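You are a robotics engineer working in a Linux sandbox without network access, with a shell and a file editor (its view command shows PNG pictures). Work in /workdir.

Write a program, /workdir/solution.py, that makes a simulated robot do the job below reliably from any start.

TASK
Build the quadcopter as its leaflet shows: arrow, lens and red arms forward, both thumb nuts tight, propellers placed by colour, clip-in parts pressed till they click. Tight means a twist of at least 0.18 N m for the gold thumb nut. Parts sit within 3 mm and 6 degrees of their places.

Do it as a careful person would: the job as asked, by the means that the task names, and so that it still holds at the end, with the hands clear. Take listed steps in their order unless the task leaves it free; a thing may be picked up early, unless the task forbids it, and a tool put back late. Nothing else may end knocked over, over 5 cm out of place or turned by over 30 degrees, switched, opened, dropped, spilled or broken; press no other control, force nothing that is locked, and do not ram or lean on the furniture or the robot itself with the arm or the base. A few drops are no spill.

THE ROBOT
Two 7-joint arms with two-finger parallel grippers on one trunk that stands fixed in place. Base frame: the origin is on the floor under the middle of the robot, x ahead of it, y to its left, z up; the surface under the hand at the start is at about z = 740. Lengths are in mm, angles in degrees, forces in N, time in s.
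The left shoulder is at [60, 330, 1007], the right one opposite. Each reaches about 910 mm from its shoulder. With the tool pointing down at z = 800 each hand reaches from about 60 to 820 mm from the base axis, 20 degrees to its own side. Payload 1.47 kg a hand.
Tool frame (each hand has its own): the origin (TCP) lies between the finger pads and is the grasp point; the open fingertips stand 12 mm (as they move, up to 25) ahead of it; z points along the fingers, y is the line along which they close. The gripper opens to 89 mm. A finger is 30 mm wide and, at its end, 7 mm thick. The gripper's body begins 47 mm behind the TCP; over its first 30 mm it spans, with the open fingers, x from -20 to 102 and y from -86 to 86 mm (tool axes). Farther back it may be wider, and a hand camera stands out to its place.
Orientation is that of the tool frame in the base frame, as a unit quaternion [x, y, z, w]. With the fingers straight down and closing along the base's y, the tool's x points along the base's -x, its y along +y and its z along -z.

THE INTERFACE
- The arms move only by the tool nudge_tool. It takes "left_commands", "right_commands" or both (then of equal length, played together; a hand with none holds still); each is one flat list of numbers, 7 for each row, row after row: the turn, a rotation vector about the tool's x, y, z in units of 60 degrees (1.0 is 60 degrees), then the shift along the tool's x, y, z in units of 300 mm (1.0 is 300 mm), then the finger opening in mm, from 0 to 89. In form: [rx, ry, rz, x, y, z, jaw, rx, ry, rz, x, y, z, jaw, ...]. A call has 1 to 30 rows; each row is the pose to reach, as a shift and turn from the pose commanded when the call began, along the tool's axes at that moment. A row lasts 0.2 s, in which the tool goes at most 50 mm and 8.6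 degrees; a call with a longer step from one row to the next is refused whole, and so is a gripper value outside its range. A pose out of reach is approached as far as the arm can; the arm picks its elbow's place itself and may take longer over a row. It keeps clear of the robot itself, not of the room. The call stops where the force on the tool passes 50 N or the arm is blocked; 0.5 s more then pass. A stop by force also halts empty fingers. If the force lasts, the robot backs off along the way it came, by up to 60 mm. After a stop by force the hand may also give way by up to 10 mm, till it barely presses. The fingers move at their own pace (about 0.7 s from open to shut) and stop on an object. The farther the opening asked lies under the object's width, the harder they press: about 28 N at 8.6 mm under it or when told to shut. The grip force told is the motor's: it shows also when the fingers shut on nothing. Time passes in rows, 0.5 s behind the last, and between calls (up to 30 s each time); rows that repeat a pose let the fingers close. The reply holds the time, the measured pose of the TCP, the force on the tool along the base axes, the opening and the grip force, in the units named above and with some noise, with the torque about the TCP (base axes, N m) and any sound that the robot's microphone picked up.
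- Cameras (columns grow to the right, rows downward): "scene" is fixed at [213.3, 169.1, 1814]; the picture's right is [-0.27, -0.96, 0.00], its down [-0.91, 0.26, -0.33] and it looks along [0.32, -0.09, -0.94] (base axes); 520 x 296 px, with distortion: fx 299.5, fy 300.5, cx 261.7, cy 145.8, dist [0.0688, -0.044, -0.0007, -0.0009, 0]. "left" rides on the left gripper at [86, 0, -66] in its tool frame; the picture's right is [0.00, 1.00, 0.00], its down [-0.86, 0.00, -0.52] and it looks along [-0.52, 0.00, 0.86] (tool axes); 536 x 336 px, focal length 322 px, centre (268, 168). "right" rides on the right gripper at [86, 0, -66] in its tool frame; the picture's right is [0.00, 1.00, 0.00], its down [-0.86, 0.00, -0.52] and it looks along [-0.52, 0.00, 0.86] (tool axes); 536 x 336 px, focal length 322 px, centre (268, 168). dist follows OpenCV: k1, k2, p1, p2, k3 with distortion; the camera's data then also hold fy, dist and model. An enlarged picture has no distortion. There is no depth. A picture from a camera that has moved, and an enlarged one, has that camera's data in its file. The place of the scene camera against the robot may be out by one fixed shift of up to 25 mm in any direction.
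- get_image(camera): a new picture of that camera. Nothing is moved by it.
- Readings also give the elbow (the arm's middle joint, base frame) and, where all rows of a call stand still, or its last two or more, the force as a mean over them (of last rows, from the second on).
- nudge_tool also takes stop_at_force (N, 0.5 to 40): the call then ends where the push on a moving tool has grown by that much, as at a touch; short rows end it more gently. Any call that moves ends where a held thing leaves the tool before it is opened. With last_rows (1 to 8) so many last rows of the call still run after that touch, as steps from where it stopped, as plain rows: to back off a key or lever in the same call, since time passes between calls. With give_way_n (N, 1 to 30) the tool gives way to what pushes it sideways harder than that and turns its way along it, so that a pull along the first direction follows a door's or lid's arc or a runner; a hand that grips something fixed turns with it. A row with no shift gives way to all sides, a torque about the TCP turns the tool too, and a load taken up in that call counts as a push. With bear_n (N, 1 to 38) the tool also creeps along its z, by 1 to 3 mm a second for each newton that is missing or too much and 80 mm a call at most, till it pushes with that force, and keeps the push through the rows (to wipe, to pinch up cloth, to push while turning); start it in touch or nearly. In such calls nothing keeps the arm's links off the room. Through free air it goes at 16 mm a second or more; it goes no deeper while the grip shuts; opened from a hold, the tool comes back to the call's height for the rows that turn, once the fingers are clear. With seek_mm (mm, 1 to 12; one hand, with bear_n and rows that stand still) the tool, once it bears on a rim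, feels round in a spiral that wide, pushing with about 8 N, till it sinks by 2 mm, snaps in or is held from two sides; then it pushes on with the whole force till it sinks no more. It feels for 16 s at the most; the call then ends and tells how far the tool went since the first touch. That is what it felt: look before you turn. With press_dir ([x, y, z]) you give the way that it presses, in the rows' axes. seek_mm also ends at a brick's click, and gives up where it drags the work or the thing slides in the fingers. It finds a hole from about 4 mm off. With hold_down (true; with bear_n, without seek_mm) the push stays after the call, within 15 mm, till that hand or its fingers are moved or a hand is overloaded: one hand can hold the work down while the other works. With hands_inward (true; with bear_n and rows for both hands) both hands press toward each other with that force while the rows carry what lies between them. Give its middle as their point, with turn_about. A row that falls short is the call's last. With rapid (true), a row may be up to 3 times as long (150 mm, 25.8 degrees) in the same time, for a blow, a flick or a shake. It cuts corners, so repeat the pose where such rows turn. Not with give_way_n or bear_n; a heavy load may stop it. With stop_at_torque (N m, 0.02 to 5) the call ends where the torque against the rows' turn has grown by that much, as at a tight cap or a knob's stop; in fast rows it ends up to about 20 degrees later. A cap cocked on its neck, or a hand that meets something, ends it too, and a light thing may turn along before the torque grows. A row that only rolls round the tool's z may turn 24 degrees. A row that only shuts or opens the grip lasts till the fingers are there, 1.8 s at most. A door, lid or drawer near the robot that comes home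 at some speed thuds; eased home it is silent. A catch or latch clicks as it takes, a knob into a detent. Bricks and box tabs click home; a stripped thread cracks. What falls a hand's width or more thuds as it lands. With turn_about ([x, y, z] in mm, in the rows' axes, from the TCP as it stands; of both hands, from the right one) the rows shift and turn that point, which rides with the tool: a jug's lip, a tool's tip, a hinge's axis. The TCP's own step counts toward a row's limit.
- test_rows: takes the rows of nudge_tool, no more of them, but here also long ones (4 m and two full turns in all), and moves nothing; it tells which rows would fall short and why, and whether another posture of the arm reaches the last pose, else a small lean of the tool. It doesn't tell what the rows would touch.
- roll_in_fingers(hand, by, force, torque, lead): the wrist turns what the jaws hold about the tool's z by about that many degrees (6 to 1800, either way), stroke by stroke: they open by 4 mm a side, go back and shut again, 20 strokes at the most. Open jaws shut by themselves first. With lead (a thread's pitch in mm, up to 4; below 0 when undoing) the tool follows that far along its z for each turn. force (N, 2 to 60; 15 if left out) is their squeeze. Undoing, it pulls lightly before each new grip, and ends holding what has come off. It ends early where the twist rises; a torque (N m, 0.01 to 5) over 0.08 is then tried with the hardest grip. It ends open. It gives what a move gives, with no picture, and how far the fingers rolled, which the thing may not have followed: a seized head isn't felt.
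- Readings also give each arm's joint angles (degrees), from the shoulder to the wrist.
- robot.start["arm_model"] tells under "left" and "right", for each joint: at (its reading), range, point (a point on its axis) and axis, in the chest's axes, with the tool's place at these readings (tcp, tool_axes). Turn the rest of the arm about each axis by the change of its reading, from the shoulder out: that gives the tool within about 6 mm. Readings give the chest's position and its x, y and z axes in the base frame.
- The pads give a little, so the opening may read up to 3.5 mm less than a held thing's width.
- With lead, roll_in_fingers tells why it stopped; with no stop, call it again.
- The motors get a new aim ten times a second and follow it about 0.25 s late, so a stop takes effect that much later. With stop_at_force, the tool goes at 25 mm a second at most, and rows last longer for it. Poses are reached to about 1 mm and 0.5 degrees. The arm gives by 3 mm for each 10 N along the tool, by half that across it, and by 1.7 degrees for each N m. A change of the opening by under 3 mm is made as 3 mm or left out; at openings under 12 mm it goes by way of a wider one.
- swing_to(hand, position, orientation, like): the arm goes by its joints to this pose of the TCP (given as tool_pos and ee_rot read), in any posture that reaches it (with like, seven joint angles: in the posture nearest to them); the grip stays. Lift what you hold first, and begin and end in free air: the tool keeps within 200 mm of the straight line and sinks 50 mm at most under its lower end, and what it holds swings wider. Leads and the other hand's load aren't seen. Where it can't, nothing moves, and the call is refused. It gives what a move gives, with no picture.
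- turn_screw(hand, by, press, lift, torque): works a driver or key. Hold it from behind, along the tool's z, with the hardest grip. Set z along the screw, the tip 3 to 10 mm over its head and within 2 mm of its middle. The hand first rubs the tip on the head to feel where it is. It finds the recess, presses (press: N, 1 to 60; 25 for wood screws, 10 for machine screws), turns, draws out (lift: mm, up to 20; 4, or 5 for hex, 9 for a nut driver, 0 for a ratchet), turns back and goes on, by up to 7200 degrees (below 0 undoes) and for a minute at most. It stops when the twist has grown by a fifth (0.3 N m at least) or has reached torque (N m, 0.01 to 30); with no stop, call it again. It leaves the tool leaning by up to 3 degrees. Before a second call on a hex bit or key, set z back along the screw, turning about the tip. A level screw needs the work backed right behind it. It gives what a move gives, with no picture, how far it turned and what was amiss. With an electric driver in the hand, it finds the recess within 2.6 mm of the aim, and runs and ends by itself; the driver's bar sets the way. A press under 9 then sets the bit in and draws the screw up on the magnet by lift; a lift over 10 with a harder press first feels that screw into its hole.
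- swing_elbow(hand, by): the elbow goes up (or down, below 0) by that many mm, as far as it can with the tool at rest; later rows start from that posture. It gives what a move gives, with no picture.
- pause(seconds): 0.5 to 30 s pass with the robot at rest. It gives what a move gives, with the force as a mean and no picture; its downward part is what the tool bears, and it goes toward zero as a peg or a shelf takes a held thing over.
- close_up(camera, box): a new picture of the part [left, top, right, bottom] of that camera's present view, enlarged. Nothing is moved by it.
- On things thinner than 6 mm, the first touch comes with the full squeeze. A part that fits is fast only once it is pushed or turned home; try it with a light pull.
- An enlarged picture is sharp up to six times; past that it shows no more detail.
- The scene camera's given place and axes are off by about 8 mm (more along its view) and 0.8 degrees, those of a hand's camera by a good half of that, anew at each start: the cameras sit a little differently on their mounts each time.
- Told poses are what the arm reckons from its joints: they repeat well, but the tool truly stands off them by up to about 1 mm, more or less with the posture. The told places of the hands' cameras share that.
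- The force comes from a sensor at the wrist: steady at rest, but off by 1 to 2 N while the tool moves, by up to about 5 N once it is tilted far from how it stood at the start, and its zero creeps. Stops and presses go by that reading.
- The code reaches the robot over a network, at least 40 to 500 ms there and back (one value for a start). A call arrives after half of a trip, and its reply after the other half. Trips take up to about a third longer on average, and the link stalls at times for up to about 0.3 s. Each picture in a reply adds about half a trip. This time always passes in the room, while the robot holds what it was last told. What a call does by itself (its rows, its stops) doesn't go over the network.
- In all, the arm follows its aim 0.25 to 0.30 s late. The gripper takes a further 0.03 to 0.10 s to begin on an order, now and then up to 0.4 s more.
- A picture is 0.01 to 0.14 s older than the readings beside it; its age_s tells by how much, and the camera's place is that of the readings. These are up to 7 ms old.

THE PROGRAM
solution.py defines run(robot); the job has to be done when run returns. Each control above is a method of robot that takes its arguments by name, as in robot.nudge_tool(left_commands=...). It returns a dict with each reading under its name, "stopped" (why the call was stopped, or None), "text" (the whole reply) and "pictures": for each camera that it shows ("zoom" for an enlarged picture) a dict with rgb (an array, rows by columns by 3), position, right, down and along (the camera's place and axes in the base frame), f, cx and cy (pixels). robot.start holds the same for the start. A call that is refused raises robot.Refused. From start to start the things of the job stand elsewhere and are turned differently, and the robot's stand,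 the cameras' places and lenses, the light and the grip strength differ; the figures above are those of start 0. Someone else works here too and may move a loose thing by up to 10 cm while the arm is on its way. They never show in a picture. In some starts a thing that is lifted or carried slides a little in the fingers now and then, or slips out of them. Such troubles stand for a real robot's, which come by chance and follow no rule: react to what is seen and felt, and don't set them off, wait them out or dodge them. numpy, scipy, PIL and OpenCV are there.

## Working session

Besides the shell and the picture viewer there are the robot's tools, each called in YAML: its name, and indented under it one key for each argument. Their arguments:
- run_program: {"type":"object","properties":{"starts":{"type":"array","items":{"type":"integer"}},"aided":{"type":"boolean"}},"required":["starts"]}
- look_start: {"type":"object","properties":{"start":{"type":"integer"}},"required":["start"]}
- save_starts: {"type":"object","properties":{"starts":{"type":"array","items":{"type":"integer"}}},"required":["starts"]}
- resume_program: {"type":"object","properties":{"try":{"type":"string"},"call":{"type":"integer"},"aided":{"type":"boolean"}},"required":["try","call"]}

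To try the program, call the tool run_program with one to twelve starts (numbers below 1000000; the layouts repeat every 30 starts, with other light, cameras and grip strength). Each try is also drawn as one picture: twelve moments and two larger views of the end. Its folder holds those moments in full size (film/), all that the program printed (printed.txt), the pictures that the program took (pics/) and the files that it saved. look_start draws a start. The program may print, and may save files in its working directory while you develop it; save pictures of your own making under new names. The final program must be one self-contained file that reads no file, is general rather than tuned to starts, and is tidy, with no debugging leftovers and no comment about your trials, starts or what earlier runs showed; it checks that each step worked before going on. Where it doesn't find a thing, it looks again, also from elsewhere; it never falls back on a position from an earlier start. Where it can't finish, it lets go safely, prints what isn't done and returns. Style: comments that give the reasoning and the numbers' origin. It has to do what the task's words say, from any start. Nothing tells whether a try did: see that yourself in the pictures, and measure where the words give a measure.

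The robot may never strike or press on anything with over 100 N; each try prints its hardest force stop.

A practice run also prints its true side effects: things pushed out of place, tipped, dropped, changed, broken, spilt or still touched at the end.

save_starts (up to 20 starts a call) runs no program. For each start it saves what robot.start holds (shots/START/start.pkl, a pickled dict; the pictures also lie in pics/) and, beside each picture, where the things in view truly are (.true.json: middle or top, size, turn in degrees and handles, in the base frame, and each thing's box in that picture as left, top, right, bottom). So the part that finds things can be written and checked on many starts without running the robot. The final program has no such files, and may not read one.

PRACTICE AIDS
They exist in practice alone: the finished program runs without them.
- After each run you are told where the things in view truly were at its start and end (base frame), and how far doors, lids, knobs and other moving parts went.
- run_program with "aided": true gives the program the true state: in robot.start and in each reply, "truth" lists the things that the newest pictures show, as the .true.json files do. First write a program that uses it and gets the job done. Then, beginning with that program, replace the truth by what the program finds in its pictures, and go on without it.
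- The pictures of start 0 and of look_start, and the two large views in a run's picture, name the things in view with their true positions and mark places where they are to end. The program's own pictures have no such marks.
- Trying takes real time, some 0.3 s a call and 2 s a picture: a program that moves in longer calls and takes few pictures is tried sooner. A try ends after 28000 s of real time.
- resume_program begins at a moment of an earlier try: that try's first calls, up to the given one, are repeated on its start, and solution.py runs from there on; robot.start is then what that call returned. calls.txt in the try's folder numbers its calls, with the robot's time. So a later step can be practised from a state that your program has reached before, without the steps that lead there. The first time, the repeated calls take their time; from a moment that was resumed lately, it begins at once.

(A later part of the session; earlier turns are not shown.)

View /workdir/view/m.png

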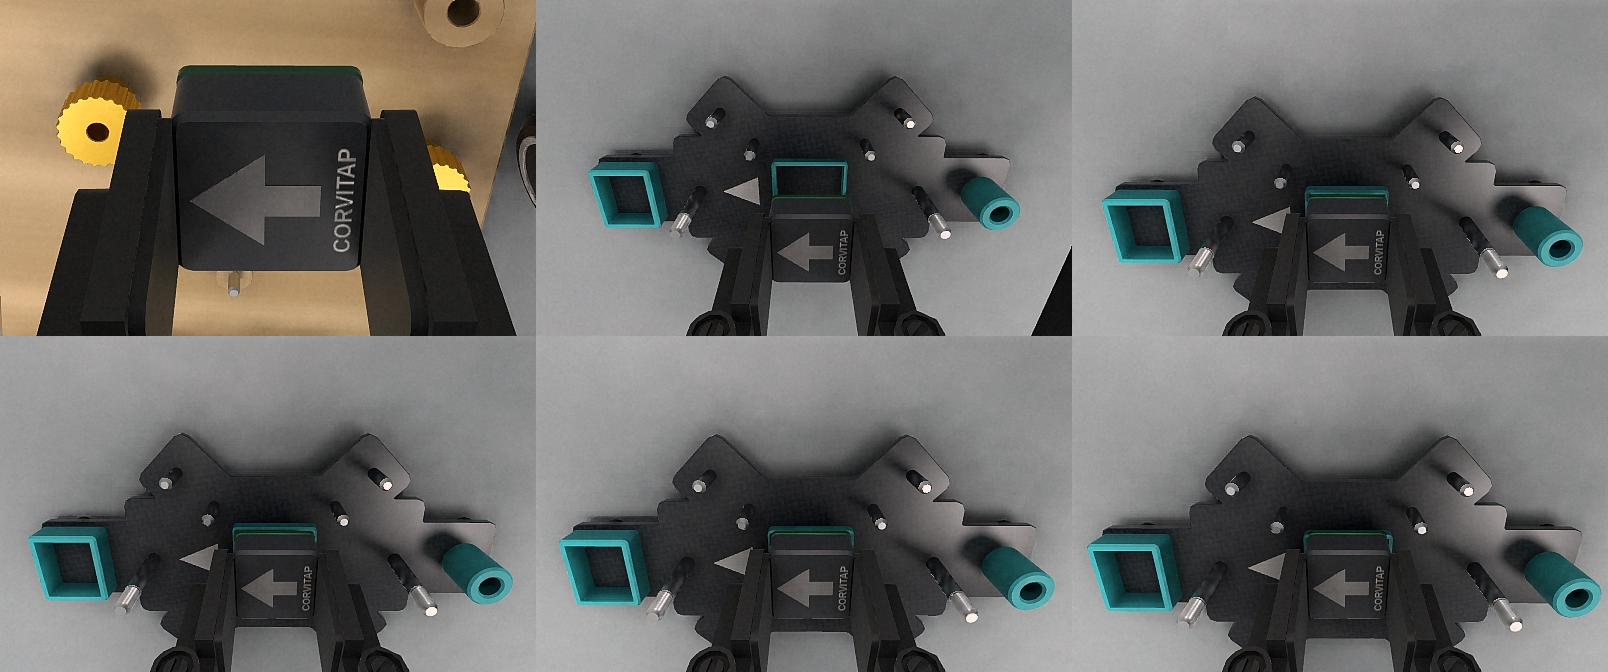

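```bash
cd /workdir; wc -l src/*.py tools/*; cat src/h_job.py
```

```text
   189 src/a_geometry.py
   210 src/b_parts.py
   353 src/c_vision.py
   220 src/d_motion.py
   177 src/e_bench.py
   335 src/f_plans.py
   299 src/g_handling.py
   383 src/h_job.py
     7 tools/build.py
   115 tools/dbg.py
    40 tools/dev.py
    12 tools/e1.py
    43 tools/e2.py
    20 tools/e3.py
    27 tools/e4.py
    27 tools/e5.py
    65 tools/explib.py
    27 tools/g1.py
    21 tools/g2.py
    22 tools/g3.py
    12 tools/g4.py
    60 tools/g5.py
    25 tools/g6.py
     9 tools/g7.py
    24 tools/g8.py
     3 tools/lg.sh
    12 tools/lint.py
    16 tools/mont.py
     9 tools/off.py
    12 tools/pl.sh
    39 tools/shapefit.py
    25 tools/t1.py
    18 tools/t2.py
    12 tools/t3.py
    16 tools/t4.py
    28 tools/t5.py
    19 tools/t6.py
    20 tools/truth.py
    35 tools/vf.py
    22 tools/x1.py
    30 tools/x2.py
    33 tools/x3.py
    16 tools/x4.py
    16 tools/x5.py
   120 tools/xlib.py
    18 tools/xr.py
  3241 total


# ---------------------------------------------------------------------------
# The job
# ---------------------------------------------------------------------------
class Step:
    """One part to mount.

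    seat: its pose in the hub's frame. entry: how far over the seat it first meets what guides it.
    clips: whether it clicks. lean: how far the tool may lean meanwhile.
    """

    def __init__(self, name, kind, seat, entry, clips, lean=25):
        self.name, self.kind, self.entry, self.clips, self.lean = name, kind, entry, clips, lean
        # Push fits take up to 30 N. The other parts slide on, and a nut takes its thread, at 5 N or so.
        self.push = 35 if clips else 9
        # Arms and top plate have some play on their pins, so what goes on them is aimed at them.
        self.bases = ARMS if kind in PROPELLERS else [PLATE] if kind is BATTERY else []
        turns = kind.folds or 24
        self.seats = [seat @ turn(Z, 360 * k / turns) for k in range(turns)]


CORNERS = {"front right": 45, "front left": 135, "rear left": 225, "rear right": 315}
# In the leaflet's order. The propellers lie across their arms, where the fingers have most room.
STEPS = (
    [Step("flight controller", CONTROLLER, shift(z=12), 5.3, True)]
    + [Step(corner + " arm", RED_ARM if "front" in corner else WHITE_ARM, turn(Z, angle) @ shift(100), 17, False)
       for corner, angle in CORNERS.items()]
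    + [Step("top plate", PLATE, shift(z=34), 14.5, False)]
    + [Step(end + " thumb nut", NUT, shift(0, y, 37), 11.5, False) for end, y in (("front", 56), ("rear", -56))]
    + [Step("battery", BATTERY, shift(z=37), 11, True), Step("GPS mast", MAST, shift(0, -87, 12), 21, True, 70),
       Step("nose camera", CAMERA, shift(0, 90, 12), 9.5, True)]
    + [Step(corner + " propeller", kind, turn(Z, CORNERS[corner]) @ shift(150, 0, 52.4) @ turn(Z, 90), 9.6, True)
       for corner, kind in (("front right", ORANGE), ("rear left", ORANGE), ("front left", GREEN), ("rear right", GREEN))])

THREAD, LEAD = 4.8, 0.8  # a nut takes its thread this far over its seat, and goes down this much a turn
# N m. The task asks for 0.18, and the wrist's reading is good to about 0.02.
TIGHT, TIGHT_ENOUGH = 0.28, 0.21
TRIES = 6
# Where a part is tried when it stands on the rim of its seat, in mm toward the camera and
# sideways. A seat catches a part from about 1.2 mm off, and depth is what a picture tells worst.
GROPES = [(0, 0), (1.5, 0), (-1.5, 0), (0, 1.5), (0, -1.5), (3, 0), (-3, 0)]
# Spots over which six pictures, each about 720 by 450 mm, cover the bench; and others between them.
FIRST_LOOKS = [(420, 350), (740, 380), (720, 40), (480, -20), (420, -350), (740, -380)]
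SECOND_LOOKS = [(x, y) for y, xs in ((450, (380, 600, 800)), (170, (760, 560, 340)),
                                     (-170, (340, 560, 760)), (-480, (800, 600, 380))) for x in xs]


class Builder(Worker):
    # -- getting ready --

    def get_to_know(self):
        """Surveys the bench and calibrates both cameras on the hub plate."""
        bench, self.bench.things = self.bench, []
        by_hand = self.overview(FIRST_LOOKS)
        for hand, pictures in by_hand.items():
            hand.grey = bench_grey(pictures)
            for picture in pictures:
                picture.balance(hand.grey)
        pictures = sum(by_hand.values(), [])
        bench.find_leaflets(pictures)
        bench.take_stock(pictures, [HUB], together=False)
        if not bench.all_of(HUB):
            bench.take_stock(sum(self.overview(SECOND_LOOKS, 330).values(), []), [HUB], together=False)
        if not bench.all_of(HUB):
            raise Trouble("the hub plate is nowhere to be seen")
        levels = []
        for hand in (self.rig.right, self.rig.left):
            views = self.views(hand, bench.hub, [(330, -110, 22), (210, -50, 30), (230, 10, 12), (420, 60, 15), (220, 120, 30)])
            hand.correction, T, count, _ = calibrate(views, HUB.shape, bench.hub.T)
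            if count < 3:
                raise Trouble("the hub plate didn't show clearly enough")
            bench.move_hub(T)
            levels.append(T[2, 3])
            for picture in by_hand[hand]:
                picture.camera = picture.told @ hand.correction
        bench.level = np.mean(levels)
        bench.find_leaflets(pictures)
        bench.take_stock(pictures, BOARDS + PARTS)
        if bench.missing():
            bench.take_stock(sum(self.overview(SECOND_LOOKS, 330).values(), []), BOARDS + PARTS)
        self.ready = True

    def look_again(self):
        """A new survey; where something is missing then, another from nearer and from other places."""
        for spots, distance in ((FIRST_LOOKS, 430), (SECOND_LOOKS, 330)):
            pictures = sum(self.overview(spots, distance).values(), [])
            self.bench.refresh(pictures)
            self.bench.take_stock(pictures, PARTS)
            if not self.bench.missing():
                return

    def clear(self, site, *but):
        """Moves the loose parts, but for these kinds, out of the way of a quadcopter built there."""
        self.bench.kept_free = [(step.kind.shape, site @ step.seats[0]) for step in STEPS] + [(HUB.shape, site)]
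        for thing in self.planner.in_the_way(site):
            if thing.kind not in but:
                pictures = self.locate(thing, self.nearest_hand(thing.middle))
                pick = self.planner.relay(thing, None, thing.kind.rests)
                if pick:
                    self.take(pick, pictures)
                    self.lay_aside(pick.hand)

    def settle_hub(self):
        """Draws the hub plate to where both hands reach all of the finished quadcopter."""
        planner, hub = self.planner, self.bench.hub
        site = planner.site()
        if site is None:
            return
        self.clear(site)
        for pick in itertools.islice(planner.picks(hub, self.rig.hands), 40):
            goals = sorted((site, site @ turn(Z, 180)), key=lambda T: abs(pick.hand.roll(T @ pick.grasp.T)))
            goals = [T for T in goals if planner.can_set(pick.hand, T @ pick.grasp.T, pick.grasp.pinch.width, hub)]
            if goals:
                self.take(pick, [])
                self.put_down(pick.hand, goals[0])
                return self.find_hub(self.views(pick.hand, hub, [(260, 0, 18)]), 4)
        raise Trouble("the hub plate can't be taken")

    def find_hub(self, pictures, mm=2.0):
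        if not self.bench.fit_built(pictures, mm):
            raise Trouble("the quadcopter isn't where it was")

    # -- one part --

    def fetch(self, step):
        """Ends with a part in a hand, held so that it can go to its seat; returns that hand."""
        bench, planner, kind = self.bench, self.planner, step.kind
        for _ in range(5):
            if not bench.loose(kind):
                raise Trouble(f"no {kind.name} is in sight")
            plans = {thing: planner.direct(thing, step, self.rig.hands) for thing in bench.loose(kind)}
            thing = min(plans, key=lambda thing: (plans[thing].cost if plans[thing] else 50) - 100 * thing.seen)
            pictures = self.locate(thing, plans[thing].hand if plans[thing] else self.nearest_hand(thing.middle))
            direct = planner.direct(thing, step, self.rig.hands)
            relay = None if direct and direct.cost < 5 else planner.relay(thing, step, kind.rests[:1])
            if relay and direct and (thing.laid or relay.cost > direct.cost - 1):
                relay = None
            pick = relay or direct or planner.handover(thing, step)
            if pick is None:
                pick = relay = planner.relay(thing, step, kind.rests)
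            if pick is None:
                raise Trouble(f"the fingers can't get at the {kind.name}")
            self.take(pick, pictures)
            hand = pick.hand if pick in (relay, direct) else self.hand_over(pick.hand, step)
            if pick is not relay and self.seat_of(hand, step) is not None:
                return hand
            self.lay_aside(hand, step)
            thing.laid = True
        raise Trouble(f"no good hold was found on the {kind.name}")

    def seat_of(self, hand, step):
        """The seat to which the held part can go as it is held, or None."""
        tool, pinch = inv(hand.load.T), hand.load.pinch
        if not pinch.firm or lean_of(tool) > step.lean + 12:
            return None
        # Should the fingertips land on the seat's rim just before the part is home, a fingertip does the rest.
        return self.planner.seat_for(hand, shift(z=2.5) @ tool, pinch.width, step.seats, spare=-1.5)

    def aim(self, hand, step, seat):
        """Looks at the held part and its seat in one picture, so that the camera's errors cancel."""
        bench, load = self.bench, hand.load
        over = bench.hub.T @ seat @ inv(load.T)
        # Right over its motor, a propeller and the fingers would hide the shaft.
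        hover = pose(over[:3, 1] * 28 * (step.kind in PROPELLERS) + Z * max(step.entry + 14, 45 - seat[2, 3])) @ over
        if gap(hand.tool, hover)[0] < 60:
            hand.follow([shift(z=max(0, hover[2, 3] - hand.tool[2, 3])) @ hand.tool, hover], mm=15)
        else:
            self.travel(hand, hover)
        picture = hand.picture()
        if not self.check_load(hand, picture) or self.seat_of(hand, step) is None:
            raise Trouble(f"the {step.kind.name} has shifted in the fingers")
        picture.hands.append((step.kind.shape, picture.tool @ load.T))
        self.find_hub([picture])
        hand.tool = picture.tool
        bases = [thing for thing in bench.built() if thing.kind in step.bases]
        if not bases:
            return bench.hub.T @ seat
        base = min(bases, key=lambda thing: norm(thing.seat[:2, 3] - seat[:2, 3]))
        picture.blockers = bench.hiders(base)
        fit = fit_pose(base.kind.shape, base.T, [picture], stiffness((0.3, 0.3, 0.8), (0.7, 0.7, 0.3)), (2.5, 1.5, 1, 0.7))
        return fit.T @ inv(base.seat) @ seat

    def push(self, hand, home, force, rim=np.inf):
        """Lowers the tool from free air and presses, till a click, that force or 5 mm under the height home.

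        More than rim over home it presses lightly only. Returns how far over home it got.
        """
        zero, clicks, trace = hand.force, self.rig.clicks, []
        for _ in range(40):
            load, height = hand.force - zero, hand.tool[2, 3] - home
            trace.append('%.1f:%.0f' % (height, load[2]))
            if self.rig.clicks > clicks or height < -4.5 or load[2] > (min(force, 11) if height > rim else force):
                break
            if load[2] < 1.2 and height > 1:
                hand.follow([shift(z=-height - 3) @ hand.tool], mm=3, stop_at_force=3)
            else:
                # The arm gives 0.15 mm to a newton from the side; most of that is given up at each step.
                hand.nudge([shift(*0.1 * load[:2], -1.5) @ hand.tool] * 2)
        log('PUSH', *trace, 'CLICK' * (self.rig.clicks - clicks), load)
        # The spring is taken out of the arm, all but 4 N, or it would plunge when the fingers open.
        hand.nudge([shift(*0.1 * load[:2], 0.28 * max(0, load[2] - 4)) @ hand.tool] * 2)
        return height

    def insert(self, hand, step):
        """Takes the held part to its seat and presses it on."""
        load, clicks = hand.load, self.rig.clicks
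        seat = self.seat_of(hand, step)
        # Heights are known to within 2 mm, so a part that gets this low is surely in its guide.
        rim = max(step.entry - 3, 4)
        for ahead, aside in GROPES:
            goal = self.aim(hand, step, seat) @ inv(load.T)
            goal = pose(carry(turn(Z, yaw_of(goal)), (ahead, aside, 0))) @ goal
            hand.follow([shift(z=step.entry + 12) @ goal, shift(z=step.entry + 5) @ goal], mm=8, stop_at_force=5)
            if gap(hand.tool, shift(z=step.entry + 5) @ goal)[0] > 3:
                raise Trouble(f"something is in the way of the {step.name}")
            height = self.push(hand, goal[2, 3], step.push, rim)
            self.mind_load(hand)
            if height < rim:
                break
        else:
            raise Trouble(f"the {step.name} didn't go onto its seat")
        thing = load.thing
        thing.T, thing.step, thing.seat = self.bench.hub.T @ seat, step, seat
        self.bench.things.append(thing)
        self.let_go(hand, load.pinch.width)
        thing.fast = self.rig.clicks > clicks if step.clips else abs(height) < 2.5 and step.kind is not NUT
        self.rise(hand)
        return thing

    def verify(self, thing):
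        """Makes sure by sight that a part stands over its seat; if it doesn't, it counts as loose again."""
        hand, bench = min(self.rig.hands, key=lambda hand: hand.parked), self.bench
        T = shift(z=THREAD * (thing.kind is NUT and not thing.rolled))
        for second in (True,) if hand.parked else (False, True):
            pictures = self.views(hand, thing, [(230, -45, 25), (230, 45, 35)], 90) if second else [self.picture_of(hand, None)]
            if bench.fit_built(pictures, 2):
                for picture in pictures:
                    picture.blockers = bench.hiders(thing)
                fit = fit_pose(thing.kind.shape, T @ thing.T, pictures, stiffness(2, 1.5), (3, 2, 1, 0.7))
                off = inv(T @ thing.T) @ fit.T
                if fit.share > 0.4 and norm(off[:2, 3]) < 3 and angle_between(off[:3, 2], Z) < 6:
                    return
        self.find_hub(pictures)
        thing.T = fit.T
        thing.step, thing.seat, thing.fast = None, None, False
        raise Trouble(f"the {thing.kind.name} doesn't stand in its place")

    def press_on(self, thing, force):
        """Presses on a mounted part with shut fingers; returns how far over its seat it stands."""
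        plan = self.planner.fingertip(thing)
        if plan is None:
            raise Trouble(f"no fingertip gets at the {thing.step.name}")
        hand, T = plan
        hand.jaw = 0.0
        self.travel(hand, shift(z=45) @ T)
        was = self.bench.hub.T
        self.find_hub([self.picture_of(hand, None)])
        T = self.bench.hub.T @ inv(was) @ T
        self.slide(hand, shift(z=thing.step.entry + 5) @ T, slow=True)
        height = self.push(hand, T[2, 3], force)
        self.rise(hand)
        return height

    def tighten(self, nut):
        """One hand holds the quadcopter by a far arm, or it would turn along; the other runs the nut down."""
        for turner in sorted(self.rig.hands, key=lambda hand: hand.parked):
            plan = self.planner.steadying(turner, nut)
            if plan:
                break
        else:
            raise Trouble("the hands have no room to turn the nut and hold the quadcopter")
        over, pick = plan
        turner.jaw = NUT.shape.high[0] * 2 + 12
        self.travel(turner, shift(z=35) @ over)
        self.grip(pick, [], alone=False)
        left = max(0, THREAD - nut.rolled / 360 * LEAD)
        picture = self.picture_of(turner, carry(nut.T, NUT.shape.points), nut)
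        fit = fit_pose(NUT.shape, shift(z=left) @ nut.T, [picture], stiffness(0.5, (1.5, 1.5, 0.3)), (3, 2, 1, 0.7))
        if fit.share < 0.35:
            raise Trouble("the thumb nut isn't on its stud")
        over = shift(*(fit.T - nut.T)[:2, 3]) @ over
        self.slide(turner, shift(z=left) @ over, slow=True)
        twists = []
        for _ in range(6):
            # The fingers follow the nut down, but no farther than its seat.
            lead = LEAD * np.clip((turner.tool[2, 3] - over[2, 3]) / 2, 0.05, 1)
            reply = self.rig.call("roll_in_fingers", hand=turner.name, by=1800, force=15, torque=TIGHT, lead=float(lead))
            nut.rolled += abs(reply.get("fingers rolled", 0))
            log('ROLL', rel(over, turner.tool), reply[turner.name + '_torque'], reply['stopped'], pick.hand.force, nut.rolled)
            # Weak fingers slip short of the twist asked for; the reply then tells how much they gave.
            told = re.search(r"about ([\d.]+) N m", reply["stopped"] or "")
            if reply["stopped"]:
                twists.append(TIGHT if "torque asked" in reply["stopped"] else float(told[1]) if told else 0.0)
                if twists[-1] in (0, TIGHT) or len(twists) > 2:
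                    break
        self.let_go(turner, 28)
        self.let_go(pick.hand, pick.grasp.pinch.width)
        self.rise(turner)
        self.park(pick.hand)
        if max(twists, default=0) < TIGHT_ENOUGH:
            raise Trouble("the thumb nut didn't come tight")
        # A twist that rises after far too few turns may be a jam.
        if nut.rolled < 0.6 * 360 * THREAD / LEAD and self.press_on(nut, 4) > 2.5:
            raise Trouble("the thumb nut is stuck over its seat")
        nut.fast = True

    def mount(self, step):
        thing = self.bench.mounted(step)
        if thing is None:
            self.clear(self.bench.hub.T, step.kind)
            thing = self.insert(self.fetch(step), step)
        if not (step.clips and thing.fast):
            self.verify(thing)
        if step.kind is NUT:
            self.tighten(thing)
        elif not thing.fast:
            clicks = self.rig.clicks
            height = self.press_on(thing, step.push)
            thing.fast = self.rig.clicks > clicks if step.clips else abs(height) < 2.5
            if not thing.fast:
                raise Trouble(f"the {step.name} doesn't go home")

    def inspect(self):
        """Every clip that was heard to take has to hold still."""
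        clipped = [thing for thing in self.bench.built() if thing.step and thing.step.clips]
        for thing in reversed(clipped):
            if self.rig.clicks < len(clipped) and thing.kind is not CONTROLLER:
                self.verify(thing)
                self.press_on(thing, thing.step.push)

    # -- when something goes wrong --

    def empty_hands(self):
        for hand in self.rig.hands:
            load = hand.load
            if load and load.thing in self.bench.things:
                self.let_go(hand, load.pinch.width)
        for hand in self.rig.hands:
            self.rise(hand)
        for hand in self.rig.hands:
            if hand.load:
                self.lay_aside(hand)

    def persist(self, action, *arguments):
        """Tries an action again and again, each time with empty hands and after a fresh look."""
        for self.attempt in range(TRIES):
            try:
                if self.attempt:
                    self.empty_hands()
                    if self.ready:
                        self.look_again()
                action(*arguments)
                return True
            except Exception as trouble:  # also a refused call, or a fit that has nothing to go by
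                print(f"Trouble: {trouble}.")
        return False

    def undone(self):
        return [step for step in STEPS if not getattr(self.bench.mounted(step), "fast", False)]

    def build(self):
        going = self.persist(self.get_to_know) and self.persist(self.settle_hub)
        return self.go_on(going)

    def go_on(self, going=True):
        # The last check may find a part gone from its seat; there is a second round for that.
        for _ in range(2):
            going = going and all(self.persist(self.mount, step) for step in self.undone())
            going = going and self.persist(self.inspect)
        self.ready = False
        self.persist(self.stand_back)
        return self.undone()

    def stand_back(self):
        self.empty_hands()
        for hand in self.rig.hands:
            self.park(hand)


def run(robot):
    undone = Builder(robot).build()
    print("Not done: " + ", ".join(step.name for step in undone) + "." if undone else "The quadcopter is built.")
```

```bash
cd /workdir; cat src/g_handling.py
```

```text
# ---------------------------------------------------------------------------
# Moving about, looking and handling
# ---------------------------------------------------------------------------
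EMPTY = 0.7  # fingers shut on nothing read less than this; on a blade, the thinnest thing, they read 1.5


class Load:
    """A thing in the fingers: its pose in the tool frame, and the pinch by which it is held."""

    def __init__(self, thing, T, pinch, opening):
        self.thing, self.T, self.pinch, self.opening = thing, T, pinch, opening
        self.share = 0.0  # how well it fitted in the last picture
        self.astray = False  # whether it may sit quite otherwise than it is thought to


class Worker:
    def __init__(self, robot):
        self.rig, self.bench = Rig(robot), Bench()
        self.planner = Planner(self.rig, self.bench)
        self.ready = False  # whether the cameras are calibrated and the bench is surveyed
        self.attempt = 0  # how often the present action has gone wrong

    # -- moving about --

    def carried(self, hand):
        bodies = [(whole_hand(round(max(hand.opening, hand.jaw))), np.eye(4))]
        return bodies + ([(hand.load.thing.kind.shape, hand.load.T)] if hand.load else [])

    def mind_load(self, hand):
        """Tells from the opening whether the load is still held as it was taken."""
        load = hand.load
        if load and hand.opening < EMPTY:
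            hand.load = None
            raise Trouble(f"the {load.thing.kind.name} slipped out of the fingers")
        if load and not load.astray and abs(hand.opening - load.opening) > 3.5:
            load.astray = True
            raise Trouble(f"the {load.thing.kind.name} has turned over between the fingers")

    def height(self, hand, T):
        return min(lowest(shape, T @ local) for shape, local in self.carried(hand)) - self.bench.level

    def slide(self, hand, T, slow=False):
        """A straight move that has to arrive; slow ones end at a touch."""
        reply = hand.follow([T], mm=12, stop_at_force=6) if slow else hand.follow([T], mm=30)
        if reply["stopped"] or gap(hand.tool, T)[0] > 3:
            raise Trouble(f"the {hand.name} hand didn't get where it was sent")

    def rise(self, hand):
        if self.height(hand, hand.tool) < CLEAR - 15:
            high = self.planner.above(hand, hand.tool, self.carried(hand))
            inward = unit((hand.shoulder - hand.tool[:3, 3]) * (1, 1, 0))
            hand.follow([high[0] if high else pose(CLEAR * (Z + 0.3 * inward)) @ hand.tool], mm=35)

    def swings_clear(self, hand, start, end):
        bodies = self.carried(hand)
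        low = min(CLEAR - 20, self.height(hand, hand.arm.forward(start)[0]) - 5)
        for share in np.linspace(0, 1, 13)[1:-1]:
            T = hand.arm.forward(start + (end - start) * share)[0]
            if self.height(hand, T) < low or any(room(shape, T @ local, self.bench.leaflets) < 5 for shape, local in bodies):
                return False
        return True

    def swing(self, hand, T, joints):
        """By the joints to a pose in free air: at once, or else by way of a high pose near the robot."""
        between = []
        for share in (0.5, 0, 1):
            bearing = hand.arm.bearing(hand.tool) * (1 - share) + hand.arm.bearing(T) * share
            roll = np.clip(hand.roll(hand.tool) * (1 - share) + hand.roll(T) * share, -150, 150)
            between.append(tool_at(hand.shoulder + carry(turn(Z, bearing), (460, 0, 10)), bearing + roll))
        for route in ([], between[:1], between[1:]):
            stops = [(P, hand.arm.posture(P)) for P in route] + [(T, joints)]
            postures = [hand.joints] + [posture for _, posture in stops]
            if all(self.swings_clear(hand, a, b) for a, b in zip(postures, postures[1:])):
                try:
                    for P, posture in stops:
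                        if hand.swing_to(P, posture)["stopped"]:
                            raise Trouble(f"the {hand.name} arm was stopped on its way")
                    return
                except self.rig.robot.Refused:
                    continue
        raise Trouble(f"the {hand.name} arm found no way")

    def travel(self, hand, T, alone=True):
        """Brings the tool to T through free air, having sent the other hand aside."""
        if alone:
            self.park(self.rig.other(hand))
        hand.parked = False
        high = self.planner.above(hand, T, self.carried(hand))
        if high is None:
            raise Trouble(f"a pose is out of the {hand.name} hand's reach")
        self.rise(hand)
        self.swing(hand, *high)
        self.mind_load(hand)
        if self.height(hand, T) < CLEAR - 1 or hand.jaw and abs(hand.opening - hand.jaw) > 3:
            self.slide(hand, T)

    def park(self, hand):
        if not hand.parked:
            self.travel(hand, tool_at((330, hand.side * 590, 1000), hand.side * 45), alone=False)
            hand.parked = True

    # -- looking --

    def viewpoints(self, hand, target, wishes):
        """For each wished (distance, roll, pitch) of the camera, the nearest pose that the hand can take."""
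        # Each new attempt looks from other sides, in case glare or a shadow was to blame.
        bodies, poses, aside = self.carried(hand), [], (0, 25, -25)[self.attempt % 3]
        changes = sorted(((d, r, p) for d in (0, 50, 110) for r in range(-180, 180, 30) for p in (0, -12, 12, 25)),
                         key=lambda c: c[0] / 2 + abs(c[1]) / 2 + abs(c[2]))
        for distance, roll, pitch in wishes:
            for d, r, p in changes:
                T = viewpoint(target, distance + d, heading(target - hand.shoulder) + roll + aside + r, pitch + p)
                if (self.height(hand, T) > CLEAR - 1 and all(gap(T, other)[1] > 20 for other in poses)
                        and self.planner.above(hand, T, bodies)):
                    poses.append(T)
                    break
        return poses

    def picture_of(self, hand, points, *subjects):
        picture = hand.picture(points)
        picture.blockers = self.bench.hiders(*subjects)
        if hand.load and hand.load.thing not in subjects:
            picture.hands.append((hand.load.thing.kind.shape, picture.tool @ hand.load.T))
        return picture

    def views(self, hand, thing, wishes, margin=12):
        points = np.vstack([carry(thing.T, thing.kind.shape.points) + margin * v for v in (X, -X, Y, -Y)])
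        pictures = []
        for T in self.viewpoints(hand, thing.middle, wishes):
            self.travel(hand, T)
            pictures.append(self.picture_of(hand, points, thing))
        if not pictures:
            raise Trouble(f"the {hand.name} camera can't get near the {thing.kind.name}")
        return pictures

    def nearest_hand(self, point):
        return min(self.rig.hands, key=lambda hand: norm(point - hand.shoulder) - 120 * (not hand.parked))

    def overview(self, spots, distance=430):
        """Pictures from straight above these spots."""
        pictures = {hand: [] for hand in self.rig.hands}
        for x, y in spots:
            target = np.array([x, y, self.bench.level])
            hand = self.rig.left if y > 0 else self.rig.right
            for T in self.viewpoints(hand, target, [(distance, -heading(target - hand.shoulder), 0)]):
                self.travel(hand, T)
                pictures[hand].append(hand.picture())
        return pictures

    def locate(self, thing, hand):
        """A close look at a loose thing from two sides. Forgets it where it isn't there."""
        kind, bench = thing.kind, self.bench
        distance = 175 + 0.5 * kind.shape.radius
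        pictures = self.views(hand, thing, [(distance, -45, 22), (distance, 45, 38)])
        fit = fit_pose(kind.shape, thing.T, pictures, stiffness(6, 5), (5, 3, 1.5, 1))
        if fit.share < 0.65 or len(kind.rests) > 1 and kind not in ARMS:
            hidden = cover(pictures[0], pictures[0].hands + pictures[0].blockers, 2)
            floor = max(bench.floor(thing.middle), lowest(kind.shape, thing.T) - 3)
            other = recognise(kind, pictures, thing.middle, 25, floor, hidden, kind.rests)
            fit = other if other and other.merit > fit.merit else fit
        if kind in PROPELLERS:
            over = turned_about(np.eye(4), Z * BLADE_LEVEL, turn(X, 180))
            twins = [fit_pose(kind.shape, T, pictures, stiffness(6, 5), (2, 1.5, 1)) for T in (fit.T, fit.T @ over)]
            fit = max(twins, key=lambda twin: twin.merit)
        if fit.share < 0.42 or fit.matched < 3 * kind.shape.radius:
            if not thing.seen:
                bench.duds.append((kind, thing.middle))
            bench.things.remove(thing)
            raise Trouble(f"the {kind.name} isn't where it was seen")
        thing.T, thing.seen = fit.T, True
        return pictures

    # -- handling --

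    def close_on(self, hand, thing, grasp):
        """Shuts the fingers, which draws the part to their middle."""
        pinch = grasp.pinch
        hand.set_jaw(0)
        if not pinch.width - 4.5 < hand.opening < pinch.width + 4.5 or hand.opening < EMPTY:
            return False
        T = inv(hand.tool) @ thing.T
        middle, across = carry(T, pinch.middle), T[:3, :3] @ pinch.across
        T = shift(y=-middle[1]) @ turned_about(T, middle, swing(across, Y * np.sign(across[1])))
        hand.load = Load(thing, T, pinch, hand.opening)
        return True

    def check_load(self, hand, picture=None):
        """Measures how the held part sits in the fingers; it may have slid or turned between the pads."""
        load, shape = hand.load, hand.load.thing.kind.shape
        self.mind_load(hand)
        picture = picture or hand.picture(carry(hand.tool @ load.T, shape.points))
        picture.blockers = []
        # The pads leave a part free along x and z and about y, and hold it in the other ways.
        R, (a, b, c) = load.T[:3, :3], load.pinch.middle
        lever = np.block([[R, np.zeros((3, 3))], [R @ [[0, c, -b], [-c, 0, a], [b, -a, 0]], R]])
        prior = lever.T @ stiffness((1.2, 2.5, 1.2), (1.2, 0.5, 1.2)) @ lever / (1 if load.pinch.firm else 9)
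        fit = fit_pose(shape, picture.tool @ load.T, [picture], prior, (2.5, 1.5, 1, 0.7))
        if fit.share < max(0.55, 0.8 * load.share):
            middle = carry(load.T, load.pinch.middle)
            for x, z, angle in itertools.product((0, -5, 5), (0, -4, 4), (0, -14, 14)):
                T = picture.tool @ shift(x, 0, z) @ turned_about(load.T, middle, turn(Y, angle))
                other = fit_pose(shape, T, [picture], prior / 4, (4, 2.5, 1.5, 0.7))
                fit = other if other.merit > 1.15 * fit.merit else fit
        if fit.share > 0.35:
            load.T, load.share = inv(picture.tool) @ fit.T, fit.share
        return fit.share > 0.35

    def grip(self, pick, pictures, alone=True):
        """Makes a planned grasp, after a last look from just before it."""
        hand, thing, grasp, shape = pick.hand, pick.thing, pick.grasp, pick.thing.kind.shape
        hand.jaw = grasp.opening(pick.spare)
        self.travel(hand, thing.T @ grasp.T @ shift(z=-APPROACH), alone)
        picture = self.picture_of(hand, carry(thing.T, shape.points), thing)
        fit = fit_pose(shape, thing.T, [picture], stiffness(2, 1.5) if pictures else stiffness(0.5, 1), (3, 2, 1, 0.7))
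        if fit.share > 0.33 and pictures:
            fit = fit_pose(shape, fit.T, pictures + [picture], stiffness(3, 3), (4, 2, 1, 0.7))
        if fit.share < 0.33:
            raise Trouble(f"the {thing.kind.name} no longer lies as it did")
        thing.T = fit.T
        goal = thing.T @ grasp.T
        hand.follow([goal @ shift(z=-APPROACH + 8), goal], mm=10, stop_at_force=5)
        if gap(hand.tool, goal)[0] > 2.5 or not self.close_on(hand, thing, grasp):
            self.planner.failed.append(goal)
            self.let_go(hand, hand.opening if hand.jaw == 0 else grasp.pinch.width)
            raise Trouble(f"the fingers didn't close on the {thing.kind.name} as they should")

    def take(self, pick, pictures):
        hand, thing = pick.hand, pick.thing
        self.grip(pick, pictures)
        self.bench.things.remove(thing)
        # Straight up at first, off any peg.
        lifted = shift(z=22) @ hand.tool
        if hand.arm.posture(lifted) is not None:
            hand.follow([lifted], mm=8, stop_at_force=30)
        self.rise(hand)
        if not self.check_load(hand):
            raise Trouble(f"the {thing.kind.name} doesn't sit in the fingers as it should")

    def let_go(self, hand, width):
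        """Opens a little, then draws back along the fingers."""
        hand.set_jaw(width + 9)
        hand.load = None
        hand.follow([hand.tool @ shift(z=-30), hand.tool @ shift(z=-APPROACH)], mm=15)

    def put_down(self, hand, T):
        """Lowers the held thing until it touches down at T, and leaves it there."""
        load = hand.load
        goal = T @ inv(load.T)
        self.travel(hand, shift(z=60) @ goal)
        hand.follow([shift(z=-6) @ goal], mm=8, stop_at_force=3.5)
        load.thing.T = hand.tool @ load.T
        self.mind_load(hand)
        if lowest(load.thing.kind.shape, load.thing.T) - self.bench.level > 12 and not load.astray:
            load.astray = True
            self.bench.kept_free.append(load.thing.body)
            raise Trouble(f"something lies where the {load.thing.kind.name} was to be put down")
        self.bench.things.append(load.thing)
        self.let_go(hand, hand.opening)

    def lay_aside(self, hand, step=None):
        load, tool = hand.load, inv(hand.load.T)
        # If the part can't be laid in any of its rests, it is set down as it hangs from the fingers.
        for rests in (load.thing.kind.rests, [-tool[:3, 2]]):
            T = self.planner.rest_for(hand, load.thing, tool, load.pinch.width, rests, step)
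            if T is not None:
                return self.put_down(hand, T)
        raise Trouble(f"there is no place to put the {load.thing.kind.name} down")

    def hand_over(self, giver, step):
        """The other hand takes the part from another side; returns that hand."""
        load, taker = giver.load, self.rig.other(giver)
        thing, shape = load.thing, load.thing.kind.shape
        # The part never sits just as planned; if need be, less room between the hands will do.
        situation = giver, thing, inv(load.T), load.pinch.width, step
        meeting = self.planner.meeting(*situation) or self.planner.meeting(*situation, gap=0.5)
        if meeting is None:
            raise Trouble(f"the {thing.kind.name} can't be handed over")
        _, grasp, T = meeting
        self.travel(giver, T @ inv(load.T))
        self.check_load(giver)
        thing.T = giver.tool @ load.T
        taker.jaw = grasp.opening(6)
        self.travel(taker, thing.T @ grasp.T @ shift(z=-APPROACH - 60), alone=False)
        self.slide(taker, thing.T @ grasp.T @ shift(z=-30))
        picture = taker.picture(carry(thing.T, shape.points))
        picture.hands.append((fingers(round(giver.opening)), giver.tool))
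        fit = fit_pose(shape, thing.T, [picture], stiffness(2, 1.2), (3, 2, 1, 0.7))
        thing.T = fit.T if fit.share > 0.35 else thing.T
        taker.follow([thing.T @ grasp.T @ shift(z=-18), thing.T @ grasp.T], mm=6, stop_at_force=3)
        taken = gap(taker.tool, thing.T @ grasp.T)[0] < 3 and self.close_on(taker, thing, grasp)
        leaver = giver if taken else taker
        self.let_go(leaver, load.pinch.width if taken else grasp.pinch.width)
        leaver.follow([leaver.tool @ shift(z=-60)])
        self.park(leaver)
        if not taken or not self.check_load(taker):
            raise Trouble(f"handing the {thing.kind.name} over went wrong")
        return taker
```

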